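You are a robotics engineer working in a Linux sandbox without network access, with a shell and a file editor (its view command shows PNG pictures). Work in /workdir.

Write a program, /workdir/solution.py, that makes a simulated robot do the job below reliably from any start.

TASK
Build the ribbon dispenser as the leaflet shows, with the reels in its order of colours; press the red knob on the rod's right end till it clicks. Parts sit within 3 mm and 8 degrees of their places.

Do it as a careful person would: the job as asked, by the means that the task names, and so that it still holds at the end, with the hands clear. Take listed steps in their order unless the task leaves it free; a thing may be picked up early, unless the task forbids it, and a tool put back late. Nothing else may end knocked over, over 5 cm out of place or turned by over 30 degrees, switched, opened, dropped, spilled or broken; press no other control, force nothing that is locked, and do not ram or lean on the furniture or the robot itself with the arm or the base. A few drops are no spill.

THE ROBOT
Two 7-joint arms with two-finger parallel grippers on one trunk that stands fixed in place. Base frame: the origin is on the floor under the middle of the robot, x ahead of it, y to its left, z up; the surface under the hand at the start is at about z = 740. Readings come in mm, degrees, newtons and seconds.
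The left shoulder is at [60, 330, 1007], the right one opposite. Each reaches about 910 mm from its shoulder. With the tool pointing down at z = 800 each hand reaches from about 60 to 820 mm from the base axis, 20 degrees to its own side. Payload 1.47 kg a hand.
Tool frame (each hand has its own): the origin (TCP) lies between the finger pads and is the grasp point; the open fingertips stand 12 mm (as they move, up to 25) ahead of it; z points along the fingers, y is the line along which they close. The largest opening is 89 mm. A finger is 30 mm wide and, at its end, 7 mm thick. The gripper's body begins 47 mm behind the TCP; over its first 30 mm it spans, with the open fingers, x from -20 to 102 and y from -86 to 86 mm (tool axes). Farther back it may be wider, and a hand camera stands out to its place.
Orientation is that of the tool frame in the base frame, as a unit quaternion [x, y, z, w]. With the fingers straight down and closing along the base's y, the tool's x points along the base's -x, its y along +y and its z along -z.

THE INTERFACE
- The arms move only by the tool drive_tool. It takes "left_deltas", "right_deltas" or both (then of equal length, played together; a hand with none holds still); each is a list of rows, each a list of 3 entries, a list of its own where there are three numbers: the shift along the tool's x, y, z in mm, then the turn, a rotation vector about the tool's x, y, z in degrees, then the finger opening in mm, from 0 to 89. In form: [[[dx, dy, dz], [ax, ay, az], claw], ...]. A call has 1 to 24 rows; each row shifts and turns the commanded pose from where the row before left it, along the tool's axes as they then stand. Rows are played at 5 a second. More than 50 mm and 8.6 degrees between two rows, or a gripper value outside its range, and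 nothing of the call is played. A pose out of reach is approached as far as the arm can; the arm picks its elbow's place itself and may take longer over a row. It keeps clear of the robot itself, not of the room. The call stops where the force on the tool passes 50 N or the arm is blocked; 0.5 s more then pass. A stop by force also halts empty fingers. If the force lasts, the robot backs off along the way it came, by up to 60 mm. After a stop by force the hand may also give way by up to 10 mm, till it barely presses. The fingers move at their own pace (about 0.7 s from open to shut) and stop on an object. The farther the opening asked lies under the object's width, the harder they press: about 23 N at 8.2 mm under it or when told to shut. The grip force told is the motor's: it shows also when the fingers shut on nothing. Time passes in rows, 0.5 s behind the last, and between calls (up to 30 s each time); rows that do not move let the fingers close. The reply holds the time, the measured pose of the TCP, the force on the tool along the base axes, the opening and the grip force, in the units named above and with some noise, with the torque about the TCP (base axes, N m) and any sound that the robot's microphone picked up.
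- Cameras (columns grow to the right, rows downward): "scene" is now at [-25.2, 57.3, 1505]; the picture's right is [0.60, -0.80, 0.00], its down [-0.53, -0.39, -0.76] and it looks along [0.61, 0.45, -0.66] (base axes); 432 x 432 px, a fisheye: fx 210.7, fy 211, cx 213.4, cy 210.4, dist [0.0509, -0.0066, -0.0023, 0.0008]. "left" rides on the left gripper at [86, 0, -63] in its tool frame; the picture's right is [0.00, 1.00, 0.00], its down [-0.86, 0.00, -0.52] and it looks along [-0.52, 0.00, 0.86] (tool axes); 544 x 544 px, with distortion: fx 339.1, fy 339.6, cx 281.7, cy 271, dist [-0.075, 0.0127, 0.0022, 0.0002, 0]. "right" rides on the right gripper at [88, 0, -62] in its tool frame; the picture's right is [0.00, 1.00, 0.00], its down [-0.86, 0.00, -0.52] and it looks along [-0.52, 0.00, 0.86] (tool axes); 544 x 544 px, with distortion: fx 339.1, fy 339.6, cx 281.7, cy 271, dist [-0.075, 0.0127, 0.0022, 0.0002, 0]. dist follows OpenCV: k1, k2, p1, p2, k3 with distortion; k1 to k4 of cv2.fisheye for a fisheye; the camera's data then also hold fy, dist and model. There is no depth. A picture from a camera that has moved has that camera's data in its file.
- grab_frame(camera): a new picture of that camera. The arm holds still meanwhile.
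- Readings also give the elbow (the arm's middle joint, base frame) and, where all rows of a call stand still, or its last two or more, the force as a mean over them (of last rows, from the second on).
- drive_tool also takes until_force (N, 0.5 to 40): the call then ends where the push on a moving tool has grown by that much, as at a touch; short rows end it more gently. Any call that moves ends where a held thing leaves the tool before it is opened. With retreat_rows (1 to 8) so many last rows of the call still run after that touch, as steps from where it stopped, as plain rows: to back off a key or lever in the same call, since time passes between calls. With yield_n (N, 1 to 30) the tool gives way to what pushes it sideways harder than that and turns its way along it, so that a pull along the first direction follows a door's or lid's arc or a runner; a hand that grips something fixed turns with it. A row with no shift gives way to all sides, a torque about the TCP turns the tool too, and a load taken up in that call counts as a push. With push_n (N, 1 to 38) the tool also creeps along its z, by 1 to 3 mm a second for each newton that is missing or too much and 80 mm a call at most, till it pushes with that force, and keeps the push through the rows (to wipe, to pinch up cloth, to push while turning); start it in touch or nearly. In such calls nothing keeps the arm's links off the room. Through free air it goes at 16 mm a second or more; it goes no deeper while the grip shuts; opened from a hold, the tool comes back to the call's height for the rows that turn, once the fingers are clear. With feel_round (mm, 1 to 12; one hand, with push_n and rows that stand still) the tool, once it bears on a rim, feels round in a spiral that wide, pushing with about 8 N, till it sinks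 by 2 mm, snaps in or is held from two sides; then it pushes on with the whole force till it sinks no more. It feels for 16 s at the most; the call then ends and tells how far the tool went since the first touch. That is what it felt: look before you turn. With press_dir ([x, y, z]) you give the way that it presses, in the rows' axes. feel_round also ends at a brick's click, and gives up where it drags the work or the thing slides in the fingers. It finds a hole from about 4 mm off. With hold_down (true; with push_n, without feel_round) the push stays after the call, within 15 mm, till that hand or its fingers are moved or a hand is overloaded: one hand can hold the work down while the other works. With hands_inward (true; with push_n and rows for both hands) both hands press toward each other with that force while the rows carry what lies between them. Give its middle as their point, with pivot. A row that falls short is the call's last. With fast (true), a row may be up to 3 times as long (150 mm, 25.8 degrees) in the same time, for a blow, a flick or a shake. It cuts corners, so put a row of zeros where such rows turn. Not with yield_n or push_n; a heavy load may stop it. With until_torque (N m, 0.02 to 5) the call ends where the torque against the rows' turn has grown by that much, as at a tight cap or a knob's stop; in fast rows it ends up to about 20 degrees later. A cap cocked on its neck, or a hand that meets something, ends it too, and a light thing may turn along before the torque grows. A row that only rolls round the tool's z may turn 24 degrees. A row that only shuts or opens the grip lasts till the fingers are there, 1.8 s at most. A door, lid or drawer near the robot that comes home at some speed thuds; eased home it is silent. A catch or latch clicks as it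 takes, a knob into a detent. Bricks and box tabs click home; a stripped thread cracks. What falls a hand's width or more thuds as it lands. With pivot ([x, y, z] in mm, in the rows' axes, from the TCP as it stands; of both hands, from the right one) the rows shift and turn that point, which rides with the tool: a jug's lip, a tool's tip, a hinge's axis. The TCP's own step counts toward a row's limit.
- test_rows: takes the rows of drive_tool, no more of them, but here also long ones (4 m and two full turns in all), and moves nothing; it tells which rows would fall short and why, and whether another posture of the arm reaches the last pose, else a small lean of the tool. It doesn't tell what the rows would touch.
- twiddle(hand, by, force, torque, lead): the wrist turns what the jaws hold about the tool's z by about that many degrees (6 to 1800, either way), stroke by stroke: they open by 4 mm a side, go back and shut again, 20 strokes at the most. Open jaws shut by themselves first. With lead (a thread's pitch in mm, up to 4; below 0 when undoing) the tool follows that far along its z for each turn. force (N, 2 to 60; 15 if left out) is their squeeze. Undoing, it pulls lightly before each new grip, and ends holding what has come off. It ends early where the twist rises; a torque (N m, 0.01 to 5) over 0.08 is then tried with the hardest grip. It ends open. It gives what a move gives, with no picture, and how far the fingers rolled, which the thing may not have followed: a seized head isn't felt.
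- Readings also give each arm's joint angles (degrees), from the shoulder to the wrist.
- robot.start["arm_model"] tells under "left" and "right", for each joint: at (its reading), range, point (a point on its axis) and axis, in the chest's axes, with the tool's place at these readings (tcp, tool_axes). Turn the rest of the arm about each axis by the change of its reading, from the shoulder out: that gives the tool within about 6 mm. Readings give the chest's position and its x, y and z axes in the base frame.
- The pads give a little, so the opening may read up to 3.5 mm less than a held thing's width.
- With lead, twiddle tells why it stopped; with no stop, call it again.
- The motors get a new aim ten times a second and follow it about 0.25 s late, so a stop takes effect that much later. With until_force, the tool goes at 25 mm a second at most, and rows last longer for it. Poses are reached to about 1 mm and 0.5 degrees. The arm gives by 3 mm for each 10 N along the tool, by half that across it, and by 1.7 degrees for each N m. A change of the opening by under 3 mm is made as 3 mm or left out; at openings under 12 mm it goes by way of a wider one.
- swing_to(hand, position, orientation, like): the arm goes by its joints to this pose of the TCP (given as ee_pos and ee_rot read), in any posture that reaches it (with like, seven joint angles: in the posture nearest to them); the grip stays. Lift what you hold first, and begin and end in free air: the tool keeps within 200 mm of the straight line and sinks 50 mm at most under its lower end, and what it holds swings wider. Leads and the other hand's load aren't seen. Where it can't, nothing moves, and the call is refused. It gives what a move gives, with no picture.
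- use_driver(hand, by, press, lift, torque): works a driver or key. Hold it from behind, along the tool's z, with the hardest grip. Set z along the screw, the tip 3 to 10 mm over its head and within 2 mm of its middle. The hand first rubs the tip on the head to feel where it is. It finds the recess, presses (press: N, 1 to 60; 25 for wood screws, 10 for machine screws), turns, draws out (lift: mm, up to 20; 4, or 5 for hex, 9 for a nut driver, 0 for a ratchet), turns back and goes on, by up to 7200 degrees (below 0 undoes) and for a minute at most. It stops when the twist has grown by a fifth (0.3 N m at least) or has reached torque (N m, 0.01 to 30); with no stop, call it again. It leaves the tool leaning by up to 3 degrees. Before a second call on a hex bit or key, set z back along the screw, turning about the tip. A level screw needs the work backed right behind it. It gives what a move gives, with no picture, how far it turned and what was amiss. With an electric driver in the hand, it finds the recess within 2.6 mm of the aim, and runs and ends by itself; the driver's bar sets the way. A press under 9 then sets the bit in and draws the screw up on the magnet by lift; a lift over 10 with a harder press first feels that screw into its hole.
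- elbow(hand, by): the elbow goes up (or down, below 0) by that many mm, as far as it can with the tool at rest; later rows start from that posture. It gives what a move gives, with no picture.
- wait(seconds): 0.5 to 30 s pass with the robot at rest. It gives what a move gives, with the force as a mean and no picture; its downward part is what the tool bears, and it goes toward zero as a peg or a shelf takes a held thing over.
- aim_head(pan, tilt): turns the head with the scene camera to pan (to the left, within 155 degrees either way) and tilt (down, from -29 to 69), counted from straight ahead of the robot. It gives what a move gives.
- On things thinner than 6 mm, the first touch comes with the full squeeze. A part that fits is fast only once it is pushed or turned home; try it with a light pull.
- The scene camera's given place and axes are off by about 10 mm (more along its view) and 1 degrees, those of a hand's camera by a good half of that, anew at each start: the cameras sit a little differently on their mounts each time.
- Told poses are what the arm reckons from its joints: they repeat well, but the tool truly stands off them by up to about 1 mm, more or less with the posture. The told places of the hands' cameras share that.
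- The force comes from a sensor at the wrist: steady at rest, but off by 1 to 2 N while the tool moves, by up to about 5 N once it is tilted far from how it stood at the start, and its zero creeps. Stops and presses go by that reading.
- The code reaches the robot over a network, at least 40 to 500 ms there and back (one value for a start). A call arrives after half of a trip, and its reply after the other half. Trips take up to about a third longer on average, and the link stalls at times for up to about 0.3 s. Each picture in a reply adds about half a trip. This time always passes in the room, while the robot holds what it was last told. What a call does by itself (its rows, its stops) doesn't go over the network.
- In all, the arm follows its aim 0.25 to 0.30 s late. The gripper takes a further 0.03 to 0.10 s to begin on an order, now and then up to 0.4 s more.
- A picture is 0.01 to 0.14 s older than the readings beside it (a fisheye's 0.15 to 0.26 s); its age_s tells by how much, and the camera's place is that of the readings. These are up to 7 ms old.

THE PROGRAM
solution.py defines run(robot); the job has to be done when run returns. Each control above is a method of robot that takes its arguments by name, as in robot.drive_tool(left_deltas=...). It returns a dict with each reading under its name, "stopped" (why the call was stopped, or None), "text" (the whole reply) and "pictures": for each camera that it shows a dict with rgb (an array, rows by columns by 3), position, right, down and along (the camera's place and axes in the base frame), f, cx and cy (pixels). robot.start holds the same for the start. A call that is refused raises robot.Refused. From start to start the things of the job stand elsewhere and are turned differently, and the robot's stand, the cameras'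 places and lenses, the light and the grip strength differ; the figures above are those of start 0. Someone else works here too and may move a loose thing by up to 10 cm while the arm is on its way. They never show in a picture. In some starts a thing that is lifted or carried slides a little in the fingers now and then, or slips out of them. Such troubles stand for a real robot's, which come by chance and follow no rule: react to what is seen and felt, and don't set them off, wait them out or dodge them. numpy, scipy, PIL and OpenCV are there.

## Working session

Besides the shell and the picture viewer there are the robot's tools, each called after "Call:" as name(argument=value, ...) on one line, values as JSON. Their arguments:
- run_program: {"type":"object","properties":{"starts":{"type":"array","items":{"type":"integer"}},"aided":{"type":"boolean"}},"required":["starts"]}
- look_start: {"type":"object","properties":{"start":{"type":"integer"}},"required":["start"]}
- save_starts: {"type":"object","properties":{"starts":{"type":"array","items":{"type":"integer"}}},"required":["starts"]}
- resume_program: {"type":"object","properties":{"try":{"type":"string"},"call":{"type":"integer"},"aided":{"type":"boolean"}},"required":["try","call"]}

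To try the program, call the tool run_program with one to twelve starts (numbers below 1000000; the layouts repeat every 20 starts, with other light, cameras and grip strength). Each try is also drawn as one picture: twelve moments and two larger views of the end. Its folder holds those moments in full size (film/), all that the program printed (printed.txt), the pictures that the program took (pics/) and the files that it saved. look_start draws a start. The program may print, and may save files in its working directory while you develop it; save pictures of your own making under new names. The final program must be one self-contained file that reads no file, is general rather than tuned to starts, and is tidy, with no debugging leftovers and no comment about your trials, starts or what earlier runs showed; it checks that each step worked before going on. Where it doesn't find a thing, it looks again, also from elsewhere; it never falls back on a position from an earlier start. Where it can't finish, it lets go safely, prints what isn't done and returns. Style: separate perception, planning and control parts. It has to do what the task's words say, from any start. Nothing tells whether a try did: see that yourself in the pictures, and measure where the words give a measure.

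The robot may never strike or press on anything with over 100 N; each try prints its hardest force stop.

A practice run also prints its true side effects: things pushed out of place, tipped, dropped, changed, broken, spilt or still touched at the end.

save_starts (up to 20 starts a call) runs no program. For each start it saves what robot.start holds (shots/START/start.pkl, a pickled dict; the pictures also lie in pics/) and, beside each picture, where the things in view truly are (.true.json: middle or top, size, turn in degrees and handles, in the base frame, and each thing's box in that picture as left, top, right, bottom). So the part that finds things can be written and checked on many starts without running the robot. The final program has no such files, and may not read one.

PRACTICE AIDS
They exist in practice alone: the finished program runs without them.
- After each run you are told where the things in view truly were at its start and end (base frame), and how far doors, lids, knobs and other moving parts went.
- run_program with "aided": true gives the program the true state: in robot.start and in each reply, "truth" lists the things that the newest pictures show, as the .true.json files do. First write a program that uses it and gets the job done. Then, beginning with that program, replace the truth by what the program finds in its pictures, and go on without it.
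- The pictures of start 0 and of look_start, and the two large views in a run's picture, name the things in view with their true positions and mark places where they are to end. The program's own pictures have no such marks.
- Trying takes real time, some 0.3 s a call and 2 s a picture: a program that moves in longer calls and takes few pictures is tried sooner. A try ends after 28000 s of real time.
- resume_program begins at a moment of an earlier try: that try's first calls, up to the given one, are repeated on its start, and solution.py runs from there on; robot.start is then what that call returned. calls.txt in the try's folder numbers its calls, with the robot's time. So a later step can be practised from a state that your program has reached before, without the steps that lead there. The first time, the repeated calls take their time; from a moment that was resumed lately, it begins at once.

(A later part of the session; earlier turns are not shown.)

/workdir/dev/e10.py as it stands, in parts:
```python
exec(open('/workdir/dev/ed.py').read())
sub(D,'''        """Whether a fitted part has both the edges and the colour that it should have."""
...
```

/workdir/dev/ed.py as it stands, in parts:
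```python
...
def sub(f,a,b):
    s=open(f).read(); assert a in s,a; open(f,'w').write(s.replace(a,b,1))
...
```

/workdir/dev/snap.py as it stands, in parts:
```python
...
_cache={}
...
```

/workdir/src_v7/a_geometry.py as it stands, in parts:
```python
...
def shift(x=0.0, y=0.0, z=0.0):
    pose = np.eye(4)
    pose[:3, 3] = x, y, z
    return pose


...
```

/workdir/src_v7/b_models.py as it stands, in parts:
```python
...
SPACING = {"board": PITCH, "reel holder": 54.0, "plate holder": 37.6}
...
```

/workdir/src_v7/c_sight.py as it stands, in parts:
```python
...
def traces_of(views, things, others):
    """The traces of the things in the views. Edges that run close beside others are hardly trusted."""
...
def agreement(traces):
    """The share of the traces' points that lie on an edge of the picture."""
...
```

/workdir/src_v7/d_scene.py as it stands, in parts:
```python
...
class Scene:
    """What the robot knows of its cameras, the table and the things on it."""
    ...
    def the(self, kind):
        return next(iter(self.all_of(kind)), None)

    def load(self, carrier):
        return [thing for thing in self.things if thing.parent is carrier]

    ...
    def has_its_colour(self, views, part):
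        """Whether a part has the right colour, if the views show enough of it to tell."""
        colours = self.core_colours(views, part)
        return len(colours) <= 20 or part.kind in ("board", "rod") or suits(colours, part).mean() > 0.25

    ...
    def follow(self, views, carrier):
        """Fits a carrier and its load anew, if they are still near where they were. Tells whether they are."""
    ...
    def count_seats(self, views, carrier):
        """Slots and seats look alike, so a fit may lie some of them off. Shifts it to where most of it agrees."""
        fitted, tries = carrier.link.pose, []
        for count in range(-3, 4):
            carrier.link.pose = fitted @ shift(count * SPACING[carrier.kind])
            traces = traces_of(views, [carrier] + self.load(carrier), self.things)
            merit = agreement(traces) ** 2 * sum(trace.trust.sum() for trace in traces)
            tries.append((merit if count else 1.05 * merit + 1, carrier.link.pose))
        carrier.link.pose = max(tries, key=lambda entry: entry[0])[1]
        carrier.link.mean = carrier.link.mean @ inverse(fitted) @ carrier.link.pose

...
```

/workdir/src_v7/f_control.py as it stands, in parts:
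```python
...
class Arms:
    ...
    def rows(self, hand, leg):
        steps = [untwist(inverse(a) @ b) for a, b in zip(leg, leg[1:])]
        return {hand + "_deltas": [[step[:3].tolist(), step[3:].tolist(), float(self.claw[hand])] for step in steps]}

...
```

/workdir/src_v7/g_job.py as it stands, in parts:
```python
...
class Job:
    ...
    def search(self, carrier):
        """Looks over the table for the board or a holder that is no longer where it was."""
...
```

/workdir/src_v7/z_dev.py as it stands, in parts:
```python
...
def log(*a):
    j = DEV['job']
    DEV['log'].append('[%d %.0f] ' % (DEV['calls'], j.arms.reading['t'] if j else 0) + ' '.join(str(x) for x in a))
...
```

View /workdir/pics/a.png

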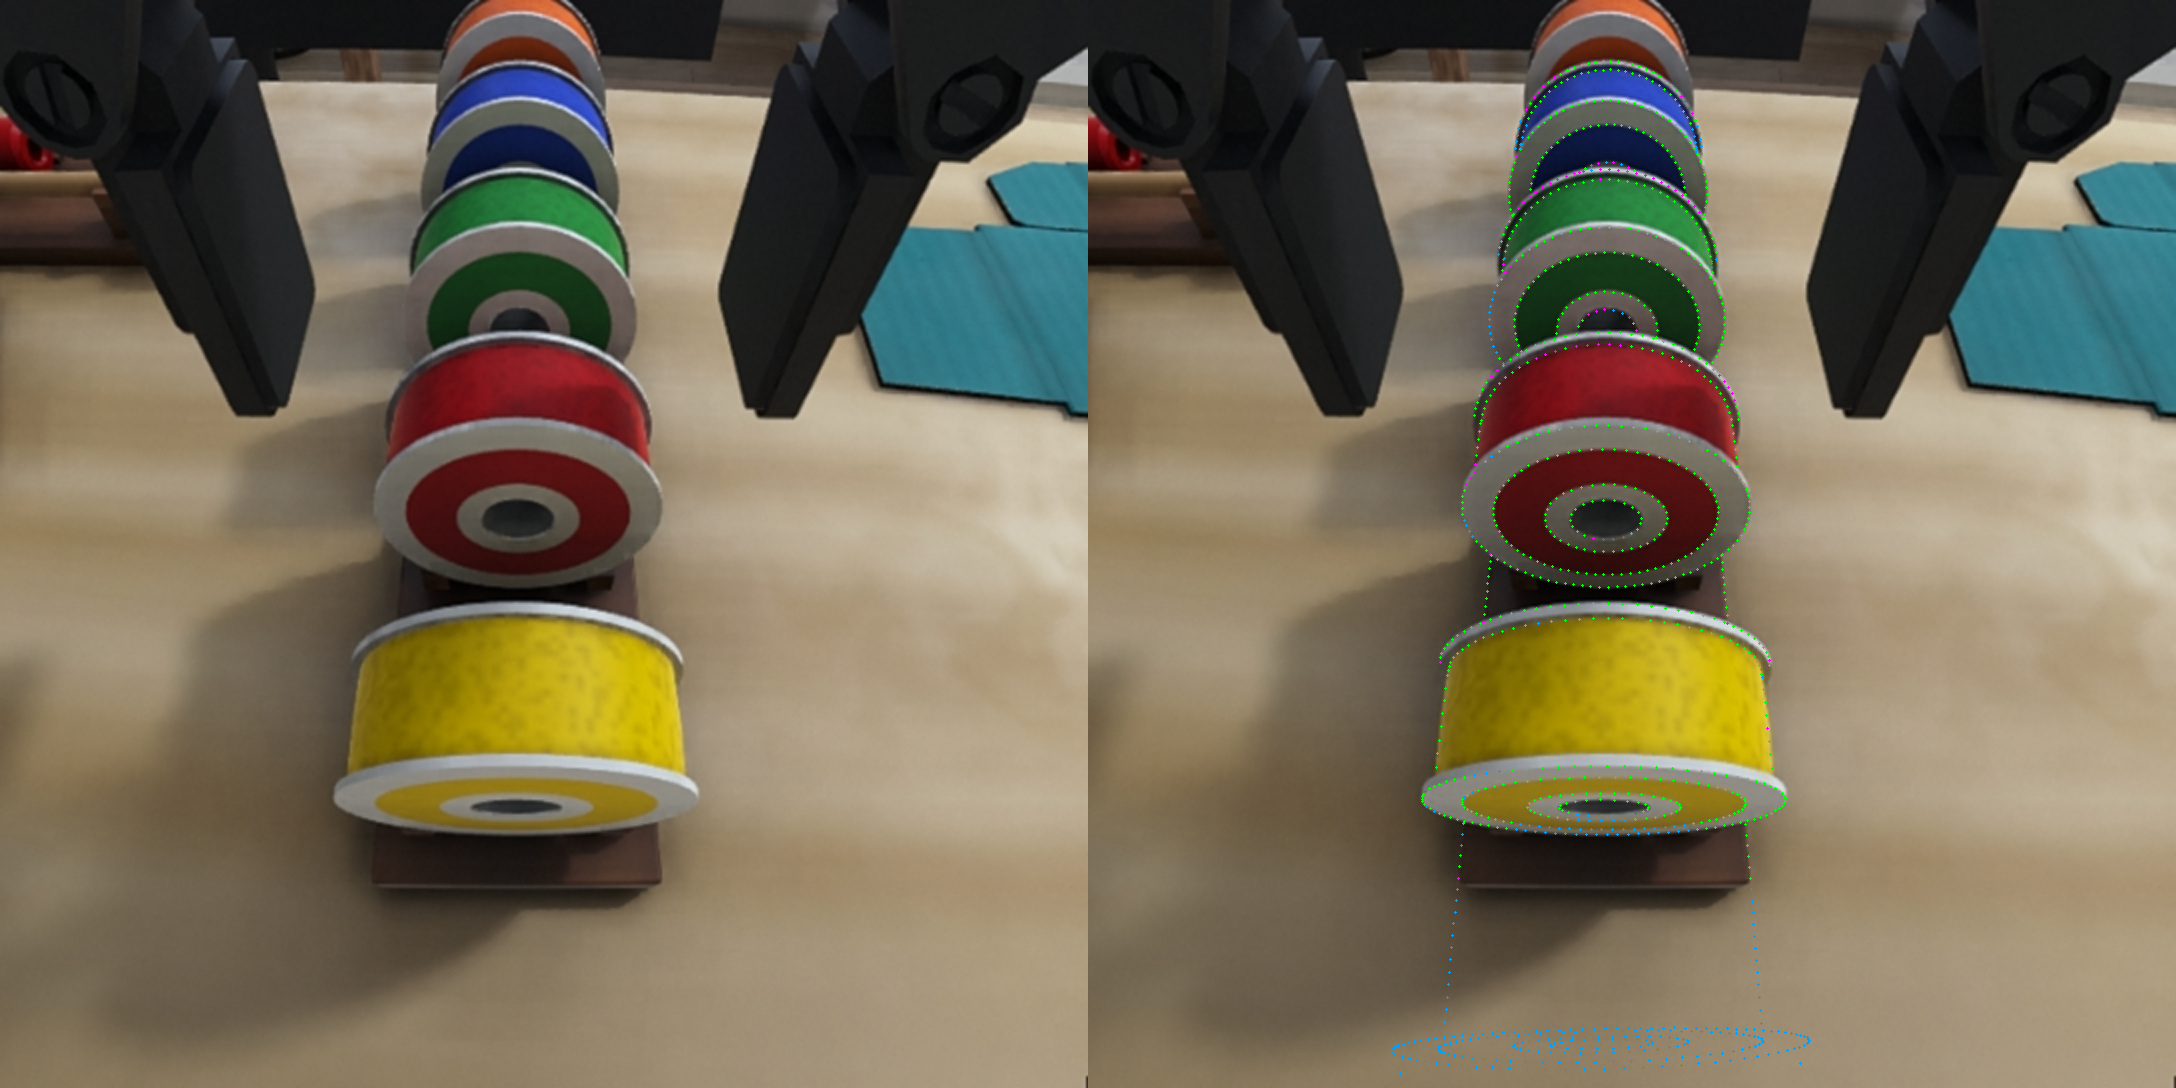

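```bash
cd /workdir && python3 - <<'EOF'
exec(open('/workdir/dev/ed.py').read())
sub(D,'''        fitted, tries = carrier.link.pose, []
        for count in range(-3, 4):
            carrier.link.pose = fitted @ shift(count * SPACING[carrier.kind])
            traces = traces_of(views, [carrier] + self.load(carrier), self.things)
            merit = agreement(traces) ** 2 * sum(trace.trust.sum() for trace in traces)
            tries.append((merit if count else 1.05 * merit + 1, carrier.link.pose))
''','''        fitted, load, tries = carrier.link.pose, self.load(carrier), []
        for count in range(-3, 4):
            carrier.link.pose = fitted @ shift(count * SPACING[carrier.kind])
            traces = traces_of(views, [carrier] + load, self.things)
            merit = agreement(traces) ** 2 * sum(trace.trust.sum() for trace in traces)
            merit *= 0.6 ** sum(not self.has_its_colour(views, part) for part in load if part.colour)
            tries.append((merit if count else 1.05 * merit + 1, carrier.link.pose))
''')
EOF
cat dev/lib.py | head -30; cat src/z_dev.py; grep -n "SPACING" src/b_models.py
```

```text
import sys,pickle,glob,time,os
for _f in sorted(glob.glob('/workdir/src/[a-y]_*.py')): exec(compile(open(_f).read(),_f,'exec'))
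from PIL import Image
np.set_printoptions(precision=2,suppress=True,linewidth=200)
def toolpose(r,h):
    T=shift(*r[h+'_ee_pos']); T[:3,:3]=Rotation.from_quat(r[h+'_ee_rot']).as_matrix(); return T
def draw(v,traces,sc=2,rot=True):
    im=cv2.resize(v.rgb,None,fx=sc,fy=sc,interpolation=cv2.INTER_CUBIC)
    for t in traces:
        if t.view is v and len(t.points)>2:
            off,w=t.measure(2.5); _,uv,_=t.project()
            for p,o,c in zip(uv,off,w):
                cv2.circle(im,tuple(np.round((p+.5)*sc-.5).astype(int).tolist()),1 if sc>1.5 else 0,(0,255,0) if abs(o)<.8 and c>.3 else (255,0,255) if c>.3 else (0,160,255),-1)
    return np.ascontiguousarray(im[::-1,::-1]) if rot else im
def tile(ims,cols,out='/workdir/pics/a.png'):
    h=max(i.shape[0] for i in ims); w=max(i.shape[1] for i in ims); W=np.zeros((h*((len(ims)+cols-1)//cols),w*cols,3),np.uint8)
    for k,i in enumerate(ims): W[k//cols*h:k//cols*h+i.shape[0],k%cols*w:k%cols*w+i.shape[1]]=i
    Image.fromarray(W).save(out)
def truth_of(s):
    T={}
    for f in sorted(glob.glob(f'/workdir/data/s{s}/[lr]?.pkl')):
        for t in pickle.load(open(f,'rb'))['truth']: T[(t['name'],round(t['centre'][0]),round(t['centre'][1]))]=t
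    return list(T.values())


# ======================= development only =======================
import pickle, time, base64, zlib, traceback, os
np.set_printoptions(precision=2, suppress=True, linewidth=200)
DEV = dict(calls=0, log=[], job=None, snaps=[], truth=None, t0=time.time())
def log(*a):
    j = DEV['job']
    DEV['log'].append('[%d %.0f] ' % (DEV['calls'], j.arms.reading['t'] if j else 0) + ' '.join(str(x) for x in a))
def state_of(job):
    S = job.scene; L = lambda l: (l.pose, l.mean, l.spread)
    par = lambda t: t.parent if t.parent in HANDS else -1 if t.parent is S.table else S.things.index(t.parent)
    return dict(things=[(t.kind, par(t), L(t.link), t.colour) for t in S.things], mounts={h: L(S.mounts[h]) for h in HANDS},
                lenses={h: S.lenses[h].error for h in HANDS}, table=L(S.table.link), leaflets=S.leaflets,
                order=[S.things.index(r) for r in job.order] if job.order else None, aim=dict(job.arms.aim), claw=dict(job.arms.claw), holding=dict(job.arms.holding),
                extra={k: copy.deepcopy(v) for k, v in vars(job).items() if k not in ('arms', 'scene', 'planner', 'tools', 'latest', 'order')},
                reading={k: v for k, v in job.arms.reading.items() if k not in ('pictures', 'truth', 'arm_model')})
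def restore(job, st):
    S = job.scene
    def setl(l, v): l.pose, l.mean, l.spread = v
    S.things = [Thing(k, None, np.eye(4), (0,) * 6) for k, *_ in st['things']]
    for t, (k, p, l, c) in zip(S.things, st['things']):
        t.parent = p if p in HANDS else S.table if p == -1 else S.things[p]; setl(t.link, l); t.colour = c
    for h in HANDS: setl(S.mounts[h], st['mounts'][h]); S.lenses[h].error = st['lenses'][h]
    setl(S.table.link, st['table']); S.leaflets = st['leaflets']
    job.order = [S.things[i] for i in st['order']] if st['order'] else None
    job.arms.aim, job.arms.claw = dict(st['aim']), dict(st['claw'])
    vars(job).update(st['extra']); job.arms.holding = dict(st.get('holding', {}))
class Rec:
    def __init__(s, robot): s.r = robot; s.start = robot.start; s.Refused = robot.Refused
    def __getattr__(s, name):
        def call(**kw):
            DEV['calls'] += 1
            out = getattr(s.r, name)(**kw)
            if out.get('truth'): DEV['truth'] = out['truth']
            DEV['last'] = out
            return out
        return call
def _wrap(cls, name, after=None, before=None):
    f = getattr(cls, name)
    def g(self, *a, **k):
        if before: before(self, *a, **k)
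        out = f(self, *a, **k)
        if after: after(self, out, *a, **k)
        return out
    setattr(cls, name, g)
KNOWN = ('t:', 'left', 'right', 'chest', 'head pan')
def _played(A, out, hand, poses, **o):
    if not poses: return
    e = untwist(inverse(poses[-1]) @ A.pose(hand)); e[:3] = A.pose(hand)[:3, 3] - poses[-1][:3, 3]
    extra = [l for l in A.reading['text'].split('\n') if not l.startswith(KNOWN) and not l.startswith('stopped')]
    log(' ', hand[0], len(poses), o or '', 'p', A.pose(hand)[:3, 3].round(1), 'e', e.round(1), 'F', A.force(hand), 'w', A.width(hand), 'STOP ' + out[:70] if out else '', *extra)
_wrap(Arms, 'play', _played)
def _driven(A, out, legs, **o):
    if len(legs) > 1: log('  both', o.get('push_n'), *[x for h in HANDS for x in (A.pose(h)[:3, 3].round(1), A.force(h))], A.reading['stopped'], 'snaps', A.snaps)
_wrap(Arms, 'drive', _driven)
_wrap(Arms, 'can_play', lambda A, out, h, p: out or log('cannot', h, p[-1][:3, 3].round(), DEV['last']['text'][:150]))
_re = Arms.raise_elbow
def _relb(A, h):
    n, e = DEV['calls'], A.reading[h + '_elbow']; _re(A, h)
    if 0 and DEV['calls'] > n: log('  elbow', h, np.round(e), np.round(A.reading[h + '_elbow']), np.round(A.reading[h + '_joint angles']), (A.pose(h) - A.aim[h])[:3, 3].round(1))
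Arms.raise_elbow = _relb
_ch = Arms.check_holds
def _chk(A):
    try: _ch(A)
    except Slipped as e:
        log('SLIPPED', e.hand, A.pose(e.hand)[:3, 3].round(), A.reading['stopped']); raise
Arms.check_holds = _chk
def _looked(job, out, *hands):
    n = DEV['calls'] - len(hands)
    for v in out: n += 1; v.n = n
    DEV['snaps'].append(dict(call=DEV['calls'], state=state_of(job), truth=DEV['truth'], views=[dict(n=v.n, hand=v.hand, pic={k: x for k, x in v.picture.items() if k != 'rgb'}, openings=v.openings, tools={h: [l.pose for l in c] for h, c in v.tools.items()}) for v in out]))
_wrap(Job, 'look', _looked)
def _ns(views): return [v.n for v in views]
def _pp(p): return '%s yaw %.1f' % (p[:3, 3].round(1), yaw_of(p))
_wrap(Scene, 'follow', lambda S, out, views, c: log('follow', _ns(views), c.kind, out, _pp(c.pose()), 'moved', c.link.strayed()[[0, 1, 5]], 'agree %.2f' % agreement(traces_of(views, [c] + S.load(c), S.things)), 'slack', *[views[0].tools[v.hand][1].strayed() for v in views]))
_wrap(Scene, 'gauge', lambda S, out, views, p: log('gauge', _ns(views), p.kind, out, untwist(DEV['job'].hold[p.parent] @ p.link.pose), 'agree', *['%.2f' % agreement(traces_of([v], [p], S.things)) for v in views]))
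_wrap(Scene, 'sees', lambda S, out, views, p: log('sees', _ns(views), p.kind, out, p.link.strayed(), 'agree %.2f' % agreement(traces_of(views, [p], S.things))))
_wrap(Scene, 'find', lambda S, out, views, k: log('find', k, out, _pp(S.the(k).pose()) if out else ''))
_wrap(Scene, 'tell_bore', lambda S, out, v, k: log('bore', v.n, k.link.pose[:3, 0].round(1)))
_wrap(Scene, 'seek', lambda S, out, views, p, *a: log('seek', _ns(views), p.kind, p.colour, out, carry(p.pose(), p.shape.middle).round(1), 'x', p.pose()[:3, 0].round(2), 'z', p.pose()[:3, 2].round(2), 'agree %.2f' % agreement(traces_of(views[:4], [p], S.things)), 'truth', *[np.round(t['centre']) for t in DEV['truth'] or [] if p.kind in t['name'].split()[-1] and np.linalg.norm(np.array(t['centre']) - carry(p.pose(), p.shape.middle)) < 25]))
_wrap(Planner, 'site', lambda P, out, *a: log('site', _pp(out)))
for _n in ('direct', 'rescue'): _wrap(Planner, _n, lambda P, out, h, p, *a, _n=_n: out[1] and log('grasp', h, p.kind, _n, 'cost %.1f' % out[0], 'tilt %.0f' % tilt(p.pose() @ out[2] @ out[3]), 'w', out[1].width, out[1].opening, 'hold', untwist(out[3] @ inverse(FINGERS_DOWN)).round()))
_wrap(Scene, 'swung', lambda S, out, v, p: log('swung', untwist(p.link.pose @ DEV['job'].hold[p.parent]).round(1)))
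_wrap(Arms, 'swing', lambda A, out, h, p: log('SWING', h, np.round(A.reading[h + '_joint angles'])))
_bld = Job.build
def _build(j):
    try: _bld(j)
    except Trouble: raise
    except Exception: print(traceback.format_exc()[-700:]); raise
Job.build = _build
_wrap(Planner, 'route', lambda P, out, h, *a: out[1] and np.isfinite(out[1]) and log('route', h, 'short', out[1]))
def _step(name):
    def before(job, *a, **k):
        log('==', name, *[x.kind for x in a if isinstance(x, Thing)], 'real %.0f cpu %.0f' % (time.time() - DEV['t0'], time.process_time()))
        DEV.setdefault('marks', {})[DEV['calls']] = (name, state_of(job))
    if hasattr(Job, name): _wrap(Job, name, before=before)
for _n in ('hand_on', 'leave', 'fetch', 'search', 'inspect', 'recover', 'set_down', 'drag'): _step(_n)
_init = Job.__init__
def _new(job, robot):
    _init(job, robot); DEV['job'] = job
    if RESUME:
        DEV['calls'], st = pickle.loads(zlib.decompress(base64.b64decode(RESUME)))
        restore(job, st); job.arms.reading = st['reading']
        for h in HANDS: job.latest[h] = View(dict(st['pics'][h], rgb=np.zeros((544, 544, 3), np.uint8)), h, job.scene.mounts[h], job.scene.lenses[h], {g: [Link()] for g in HANDS}, {})
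        job.survey = lambda: None; job.set_board = lambda *a: None
Job.__init__ = _new
_run = run
def run(robot):
    try: _run(Rec(robot))
    except Exception: print(traceback.format_exc()[-900:])
    finally:
        log('end real %.0f cpu %.0f' % (time.time() - DEV['t0'], time.process_time()))
        DEV.setdefault('marks', {})[DEV['calls']] = ('end', state_of(DEV['job']))
        open('log.txt', 'w').write('\n'.join(DEV['log']) + '\n')
        pickle.dump(dict(snaps=DEV['snaps'], marks=DEV['marks']), open('snaps.pkl', 'wb'))
        print(DEV['log'][-1])
241:SPACING = {"board": PITCH, "reel holder": 54.0, "plate holder": 37.6}
244:    "reel holder": [(("reel",), shift(SPACING["reel holder"] * (i - 2), 0, 38)) for i in range(5)],
245:    "plate holder": [(("divider", "cheek"), shift(SPACING["plate holder"] * (i - 2.5), 0, 4)) for i in range(6)],
```

```bash
cd /workdir && cat > dev/t21.py <<'EOF'
exec(open('/workdir/dev/snap.py').read())
import re
out=[]
def count_seats(S,views,carrier):
    fitted,load=carrier.link.pose,S.load(carrier); rows=[]
    for count in range(-3,4):
        carrier.link.pose=fitted@shift(count*SPACING[carrier.kind])
        tr=traces_of(views,[carrier]+load,S.things)
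        a,n=agreement(tr),sum(t.trust.sum() for t in tr)
        rows.append((a,n,sum(not S.has_its_colour(views,p) for p in load if p.colour)))
    carrier.link.pose=fitted; CUR.append(rows)
Scene.count_seats=count_seats
runs=sorted(os.path.basename(d) for p in sys.argv[2:] for d in glob.glob(f'/workdir/runs/{p}_start*') if os.path.isdir(d))[int(sys.argv[1])::2]
for run in runs:
    k=0
    for line in open(f'/workdir/runs/{run}/log.txt'):
        m=re.search(r'follow \[([\d, ]+)\] (board|reel holder|plate holder) True',line)
        if not m: continue
        calls=tuple(int(x) for x in m.group(1).split(',')); kind=m.group(2)
        if kind=='board':
            k+=1
            if k%4: continue
        if run=='028_start90' and calls[0]>224: break
        try: J,views=load(run+'/',*calls) if 0 else load(run,*calls)
        except Exception as e: print('err',run,calls,e); continue
        CUR=[]; J.scene.follow(views,J.scene.the(kind))
        if CUR: out.append((run,calls,kind,len(J.scene.load(J.scene.the(kind))),np.array(CUR[0])))
    _cache.clear()
    pickle.dump(out,open(f'/workdir/data/seats{sys.argv[1]}.pkl','wb'))
print('done',len(out))
EOF
export OMP_NUM_THREADS=1; (python3 dev/t21.py 0 028 026 > /tmp/a0.txt 2>&1 &) ; timeout 560 python3 dev/t21.py 1 028 026; cat /tmp/a0.txt
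```

```text
done 556
done 534
```

```bash
cd /workdir && cat src/f_control.py; grep -n "recover\|seek\|sees.*False\|gauge.*False\|follow.*False\|SLIP" runs/028_start95/log.txt | cut -c1-200
```

```text
# ---------------------------------------------------------------------------
# Control: driving the arms
# ---------------------------------------------------------------------------

class Slipped(Exception):
    """What a hand held is no longer between its fingers."""

    def __init__(self, hand):
        super().__init__(f"something slipped from the {hand} hand")
        self.hand = hand


class Arms:
    """Drives the hands by poses in the base frame, and keeps count of what they were last told."""

    def __init__(self, robot):
        self.robot, self.reading = robot, robot.start
        self.aim = {hand: self.pose(hand) for hand in HANDS}
        self.claw = {hand: self.width(hand) for hand in HANDS}
        self.holding = {}       # for each hand that holds something, how wide that is
        self.snaps = 0          # how many snaps and clicks have been heard

    def pose(self, hand):
        pose = shift(*self.reading[hand + "_ee_pos"])
        pose[:3, :3] = Rotation.from_quat(self.reading[hand + "_ee_rot"]).as_matrix()
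        return pose

    def width(self, hand):
        return float(self.reading[hand + "_gripper_width"])

    def force(self, hand):
        return np.array(self.reading.get(hand + "_mean force", self.reading[hand + "_force"]), float)

    def wound(self, hand):
        """The winding of the pose aimed at, on the side of the stops where the last joint is."""
        wound, joint = winding(hand, self.aim[hand]), self.reading[hand + "_joint angles"][6] + 180
        return wound + 360 * np.round((joint - wound) / 360)

    def rows(self, hand, leg):
        steps = [untwist(inverse(a) @ b) for a, b in zip(leg, leg[1:])]
        return {hand + "_deltas": [[step[:3].tolist(), step[3:].tolist(), float(self.claw[hand])] for step in steps]}

    def can_play(self, hand, poses):
        """Asks the robot whether the poses are in reach."""
        leg = [self.aim[hand]] + poses[::-int(np.ceil(len(poses) / 24))][::-1]
        return "fall short" not in self.robot.test_rows(**self.rows(hand, leg))["text"]

    def elbow_off(self, hand):
        """How far an elbow has strayed from the highest place that it could take."""
        return high_elbow(hand, self.aim[hand]) - self.reading[hand + "_elbow"]

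    def raise_elbow(self, hand):
        if np.linalg.norm(self.elbow_off(hand)) > 70:
            self.reading = self.robot.elbow(hand=hand, by=float(np.clip(self.elbow_off(hand)[2] + 10, 10, 400)))
            self.check_holds()

    def awry(self, hand):
        """Whether an arm has got into a posture that leaves it little room: wrist turned over, or elbow down."""
        return abs(self.reading[hand + "_joint angles"][4]) > 110 or np.linalg.norm(self.elbow_off(hand)) > 200

    def swing(self, hand, pose):
        """Goes by the joints to a pose, in the arm's usual posture, if the robot finds a way."""
        like = [-SIDE[hand] * bearing(hand, pose), 0, 0, 110, 0, 60, winding(hand, pose) - 180]
        with contextlib.suppress(self.robot.Refused):
            self.reading = self.robot.swing_to(hand=hand, position=pose[:3, 3].tolist(), like=np.array(like).tolist(),
                                               orientation=Rotation.from_matrix(pose[:3, :3]).as_quat().tolist())
            self.aim[hand] = self.pose(hand)
            self.check_holds()

    def drive(self, legs, **options):
        """One call, in which each hand that is named goes from pose to pose."""
        for hand, leg in legs.items():
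            options.update(self.rows(hand, leg))
            self.aim[hand] = leg[-1]
        self.reading = self.robot.drive_tool(**options)
        heard = [line for line in self.reading["text"].lower().splitlines() if "heard" in line]
        self.snaps += any("snap" in line or "click" in line for line in heard)
        for hand in HANDS:
            if hand not in legs and self.reading["stopped"] and apart(self.aim[hand], self.pose(hand))[0] > 1.2:
                self.aim[hand] = self.pose(hand)

    def play(self, hand, poses, **options):
        """Plays the poses as rows, and lets the readings correct the aim. Returns what was amiss, or None."""
        for first in range(0, len(poses), 24):
            leg = [self.aim[hand]] + poses[first:first + 24]
            self.drive({hand: leg}, **options)
            if self.reading["stopped"]:
                passed = [blend(a, b, share) for a, b in zip(leg, leg[1:]) for share in np.linspace(0, 1, 21)]
                self.aim[hand] = min(passed, key=lambda pose: sum(apart(pose, self.pose(hand))))
                break
        self.check_holds()
        distance, angle = apart(self.aim[hand], self.pose(hand))
        if np.linalg.norm(self.force(hand)) > 7:
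            return self.reading["stopped"] or "the hand bears on something"
        if distance > 4 or angle > 2:
            self.aim[hand] = self.pose(hand)
            return self.reading["stopped"] or "the pose is out of reach"
        self.aim[hand] = blend(self.aim[hand], self.pose(hand), 0.7)
        return self.reading["stopped"]

    def check_holds(self):
        for hand, width in self.holding.items():
            if self.width(hand) < width - 3.5:
                del self.holding[hand]
                raise Slipped(hand)

    def glide(self, hand, goals, step=25.0, **options):
        """Goes straight through the goals."""
        return self.play(hand, track(hand, self.aim[hand], self.wound(hand), goals, step), **options)

    def feel(self, hand, *goals, force=4.0, step=5.0):
        """Goes slowly through the goals, till the hand meets something."""
        return self.glide(hand, goals, step, until_force=force)

    def squeeze(self):
        """Presses the hands toward each other, ever harder till something snaps, and parts them again."""
        snaps, between = self.snaps, self.pose("left")[:3, 3] - self.pose("right")[:3, 3]
        for force in (10, 15, 20, 25, 30, 36):
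            self.drive({hand: [self.aim[hand]] * 7 for hand in HANDS}, push_n=force, hands_inward=True,
                       pivot=(between / 2 @ self.pose("right")[:3, :3]).tolist())
            if self.snaps > snaps:
                break
        spans = np.r_[np.linspace(0, 0.7 * force + 8, 9), 0.7 * force + 8]
        self.drive({hand: [shift(*SIDE[hand] * span * unit(between)) @ self.aim[hand] for span in spans]
                    for hand in HANDS})
        self.aim = {hand: self.pose(hand) for hand in HANDS}

    def trim(self, hand, goal, back, within=0.35, point=(0, 0, 0)):
        """Lines a point of the tool up with the goal, each time coming from the side that back points to."""
        for _ in range(4):
            miss = carry(goal, point) - carry(self.pose(hand), point)
            if np.linalg.norm(np.cross(miss, unit(back))) < within and apart(goal, self.pose(hand))[1] < within + 0.2:
                return
            if self.play(hand, [shift(*back) @ goal, goal], until_force=10):
                return

    def wiggle(self, hand, way, steps):
        """Moves by some steps along the way, swaying a little so that nothing that is drawn out stays jammed."""
        start = self.aim[hand]
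        sway = [0.5, 0.5, -0.5, -0.5] * steps
        poses = [shift(*way * (i + 1) / steps) @ start @ shift(sway[i], sway[i]) for i in range(steps)]
        return self.play(hand, poses + [shift(*way) @ start] * 4)

    def set_claw(self, hand, opening):
        self.claw[hand] = opening
        self.holding.pop(hand, None)
        self.play(hand, [self.aim[hand]] * 3)

    def grip(self, hand, width):
        """Shuts the fingers. Tells whether they hold something of this width."""
        self.set_claw(hand, 0)
        if -4 < self.width(hand) - width < 2.5:
            self.holding[hand] = self.width(hand)
        return hand in self.holding

    def picture(self, hand):
        return self.robot.grab_frame(camera=hand)["pictures"][hand]
529:[502 1000] == recover bar real 2659 cpu 197
542:[523 1044] seek [512, 515, 520, 523] bar None True [415.7 -32.9 746.1] x [ 0.28 -0.96  0.  ] z [-0.  0.  1.] agree 0.56 truth [416. -33. 747.]
```

```bash
cd /workdir && sed -n 508,545p runs/028_start95/log.txt | cut -c1-190; cat > dev/t22.py <<'EOF'
import pickle,numpy as np
out=sum((pickle.load(open(f'/workdir/data/seats{i}.pkl','rb')) for i in (0,1)),[])
def ratio(r,f,p=2):
    m=r[:,0]**p*r[:,1]*f**r[:,2]; return np.delete(m,3).max()/(m[3]+1)
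for kind in ('board','reel holder','plate holder'):
    o=[x for x in out if x[2]==kind]
    for f,p in ((1,2),(0.6,2),(0.6,3),(0.4,2)):
        R=np.array([ratio(x[4],f,p) for x in o])
        print(kind,len(o),f,p,np.sort(R)[::-1][:8].round(2),[ (o[i][0],o[i][1],o[i][3]) for i in np.argsort(-R)[:3]])
    print(' wrong colours at 0:',np.bincount([int(x[4][3,2]) for x in o]))
EOF
python3 dev/t22.py
```

```text
[479 957] follow [478, 479] board True [624.5  76.1 740. ] yaw -74.5 moved [ 0.07  0.14 -0.15] agree 0.63 slack [-0.03  0.05  0.04  0.02 -0.02  0.04] [ 0.07  0.09  0.15 -0.01 -0.04 -0.03]
[479 957] gauge [478, 479] bar True [-0.13  0.02  6.29 -0.   -1.97 -0.16] agree 0.72 0.71
[480 961]   l 2 {'until_force': 4.0} p [564.8  59.3 824.6] e [-0.4 -0.8  0.2  0.5 -0.2 -0.1] F [-0.3 -0.3 -0.3] w 7.7 
[481 964]   l 19 {'until_force': 4.0} p [585.3  64.7 794.3] e [-1.1 -1.2 17.9 -0.  -0.3 -0. ] F [-0.5 -0.9 -0.1] w 7.7 STOP stopped in row 13 (left hand): the force on the tool changed by as
[482 967]   l 10  p [565.8  60.7 844.4] e [ 0.6  0.6 -0.  -0.  -0.3 -0. ] F [-0.5 -0.7 -0.8] w 7.7 
[484 969]   l 3  p [565.1  59.5 842.1] e [ 0.  -0.5 -0.1 -0.1 -0.2 -0. ] F [-0.27 -0.72 -0.41] w 7.7 
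[485 971]   l 5 {'until_force': 4.0} p [565.  60. 824.] e [-0.1 -0.  -0.2 -0.1  0.6  0.1] F [ 0.1 -0.8  0.1] w 7.7 
[487 973]   r 3  p [516.2 -76.8 924.8] e [-0.1  0.5  0.1 -0.  -0.   0. ] F [-0.94  0.29  1.56] w 88.3 
[489 973] follow [488, 489] board True [624.7  76.1 740. ] yaw -74.6 moved [ 0.01  0.26 -0.11] agree 0.62 slack [-0.02  0.12 -0.06  0.   -0.03  0.01] [ 0.06 -0.02  0.16 -0.   -0.02 -0.02]
[489 973] gauge [488, 489] bar True [-0.06 -0.01  5.74 -0.   -1.94 -0.17] agree 0.68 0.70
[490 977]   l 2 {'until_force': 4.0} p [564.9  59.1 824.9] e [-0.2 -0.7  0.  -0.1 -0.3  0.1] F [-0.1 -0.3 -0.1] w 7.7 
[491 980]   l 19 {'until_force': 4.0} p [585.8  65.3 795.6] e [-0.5 -0.4 18.7 -0.1 -0.3  0.1] F [-0.1 -0.3  0. ] w 7.7 STOP stopped in row 13 (left hand): the force on the tool changed by as
[492 983]   l 10  p [564.6  60.4 845. ] e [-0.5  0.6  0.1 -0.1 -0.2  0.1] F [-0.1 -0.4 -0.3] w 7.7 
[494 985]   l 3  p [565.4  59.3 842.9] e [ 0.4 -0.5  0.3 -0.1 -0.2  0. ] F [-0.16 -0.69 -0.59] w 7.7 
[495 987]   l 5 {'until_force': 4.0} p [565.   60.2 824.2] e [ 0.   0.4 -0.4  0.4  0.2 -0.2] F [-0.3 -0.4 -0.2] w 7.7 
[497 989]   r 3  p [ 505.4 -101.4  938.4] e [-0.4  0.5  0.1 -0.1 -0.1  0.1] F [-1.64 -0.27  1.7 ] w 88.3 
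[499 989] follow [498, 499] board True [624.6  76.2 740. ] yaw -74.6 moved [-0.11  0.02 -0.26] agree 0.63 slack [0.05 0.01 0.08 0.04 0.01 0.03] [ 0.01  0.05  0.08 -0.   -0.03 -0.04]
[499 989] gauge [498, 499] bar True [-0.17 -0.    6.39 -0.   -1.88 -0.18] agree 0.69 0.72
[500 993]   l 2 {'until_force': 4.0} p [565.1  60.6 824.4] e [-0.1  0.2  0.1 -0.1 -0.2 -0.1] F [ 0.2 -0.5 -0.4] w 7.7 
[501 997]   l 19 {'until_force': 4.0} p [585.4  64.8 794.3] e [-1.  -1.4 18.  -0.2 -0.6  0.1] F [-2.3 -0.5  0.4] w 7.7 STOP stopped in row 14 (left hand): the force on the tool changed by as
[502 1000]   l 10  p [566.7  61.2 843.9] e [ 1.5  0.8 -0.4 -0.1  0.6 -0. ] F [-0.2 -0.4 -0.4] w 7.7 
[502 1000] == recover bar real 2659 cpu 197
[502 1000] == set_down real 2659 cpu 197
[503 1002]   r 10  p [ 369.3 -420.   980. ] e [-0.7  0.  -0.   0.   0.   0.2] F [ 0.4  0.  -0.1] w 88.3 
[505 1014]   l 11  p [391.7 -42.2 797.9] e [-0.3  0.7  0.5  0.3  0.   0.1] F [-0.14 -0.3  -0.34] w 7.7 
[506 1016]   l 13 {'until_force': 3} p [392.  -41.7 766.7] e [ 0.2  0.7 16.7  0.1  0.   0. ] F [-0.2 -0.3  0.5] w 7.7 STOP stopped in row 10 (left hand): the force on the tool changed by as 
[507 1018]   l 3  p [392.1 -41.9 767.1] e [ 0.2  0.   0.4  0.1  0.1 -0. ] F [ 0.92 -0.27  1.73] w 19.7 
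[508 1020]   l 6  p [365.3 -51.2 808. ] e [ 0.5  0.3  0.2 -0.1  0.   0. ] F [-0.1 -0.6 -0.2] w 19.7 
[509 1021]   r 2  p [ 369.5 -419.8  979.9] e [-0.5  0.2 -0.1  0.   0.   0.2] F [ 0.5 -0.2 -0.1] w 88.3 
[511 1024]   l 10  p [393.8 -86.8 919.2] e [-0.2  0.3 -0.7 -0.2  0.4  0.1] F [-0.4  -0.3   0.08] w 88.3 
[514 1028]   l 12  p [352.1 -45.9 920.1] e [-0.1 -0.4  0.2 -0.2 -0.1 -0. ] F [-0.42 -0.41 -0.33] w 88.3 
[516 1032]   l 13  p [369.5 420.9 980.2] e [-0.5  0.9  0.2 -0.2  0.  -0. ] F [-0.2 -0.6 -0.2] w 88.3 
[519 1040]   r 31  p [399.2   9.8 919.2] e [-0.5  0.4 -0.7  0.2 -0.3 -0.1] F [0.22 0.28 0.14] w 88.3 
[522 1044]   r 12  p [353.7 -26.9 919.7] e [ 0.4  0.1 -0.2 -0.1 -0.1  0. ] F [ 0.31  0.04 -0.22] w 88.3 
[523 1044] seek [512, 515, 520, 523] bar None True [415.7 -32.9 746.1] x [ 0.28 -0.96  0.  ] z [-0.  0.  1.] agree 0.56 truth [416. -33. 747.]
[523 1044] == fetch bar real 2755 cpu 209
[523 1044] grasp left bar direct cost 13.8 tilt 0 w 8 22 hold [-0.  0. 20.  0.  0.  0.]
[523 1044] grasp left bar direct cost 13.8 tilt 0 w 8 22 hold [-0.  0. 20.  0.  0.  0.]
board 301 1 2 [0.63 0.61 0.61 0.61 0.61 0.6  0.6  0.6 ] [('026_start72', (412, 413), 12), ('026_start70', (55,), 0), ('026_start71', (412, 413), 12)]
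board 301 0.6 2 [0.61 0.61 0.61 0.6  0.6  0.6  0.58 0.58] [('026_start70', (55,), 0), ('026_start65', (53,), 0), ('028_start91', (52,), 0)]
board 301 0.6 3 [0.5  0.5  0.49 0.49 0.48 0.48 0.48 0.47] [('026_start65', (53,), 0), ('026_start70', (55,), 0), ('028_start91', (52,), 0)]
board 301 0.4 2 [0.61 0.61 0.61 0.6  0.6  0.6  0.58 0.58] [('026_start70', (55,), 0), ('026_start65', (53,), 0), ('028_start91', (52,), 0)]
 wrong colours at 0: [278   8   2   5   4   4]
reel holder 348 1 2 [1.12 0.99 0.94 0.93 0.91 0.91 0.91 0.9 ] [('028_start90', (224,), 5), ('026_start67', (259,), 4), ('026_start71', (216,), 5)]
reel holder 348 0.6 2 [0.39 0.37 0.37 0.37 0.35 0.35 0.34 0.34] [('028_start99', (263,), 4), ('026_start67', (259,), 4), ('028_start98', (370,), 4)]
reel holder 348 0.6 3 [0.4  0.38 0.38 0.36 0.35 0.34 0.33 0.32] [('028_start99', (263,), 4), ('026_start67', (259,), 4), ('028_start98', (370,), 4)]
reel holder 348 0.4 2 [0.26 0.25 0.25 0.24 0.23 0.23 0.23 0.23] [('028_start99', (263,), 4), ('026_start67', (259,), 4), ('028_start98', (370,), 4)]
 wrong colours at 0: [331  17]
plate holder 441 1 2 [0.65 0.61 0.61 0.59 0.58 0.57 0.56 0.55] [('026_start69', (188,), 1), ('028_start98', (301,), 1), ('028_start98', (316,), 1)]
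plate holder 441 0.6 2 [0.65 0.61 0.61 0.59 0.58 0.57 0.56 0.55] [('026_start69', (188,), 1), ('028_start98', (301,), 1), ('028_start98', (316,), 1)]
plate holder 441 0.6 3 [0.48 0.45 0.45 0.41 0.41 0.41 0.4  0.39] [('026_start69', (188,), 1), ('028_start98', (301,), 1), ('028_start98', (316,), 1)]
plate holder 441 0.4 2 [0.65 0.61 0.61 0.59 0.58 0.57 0.56 0.55] [('026_start69', (188,), 1), ('028_start98', (301,), 1), ('028_start98', (316,), 1)]
 wrong colours at 0: [441]
```

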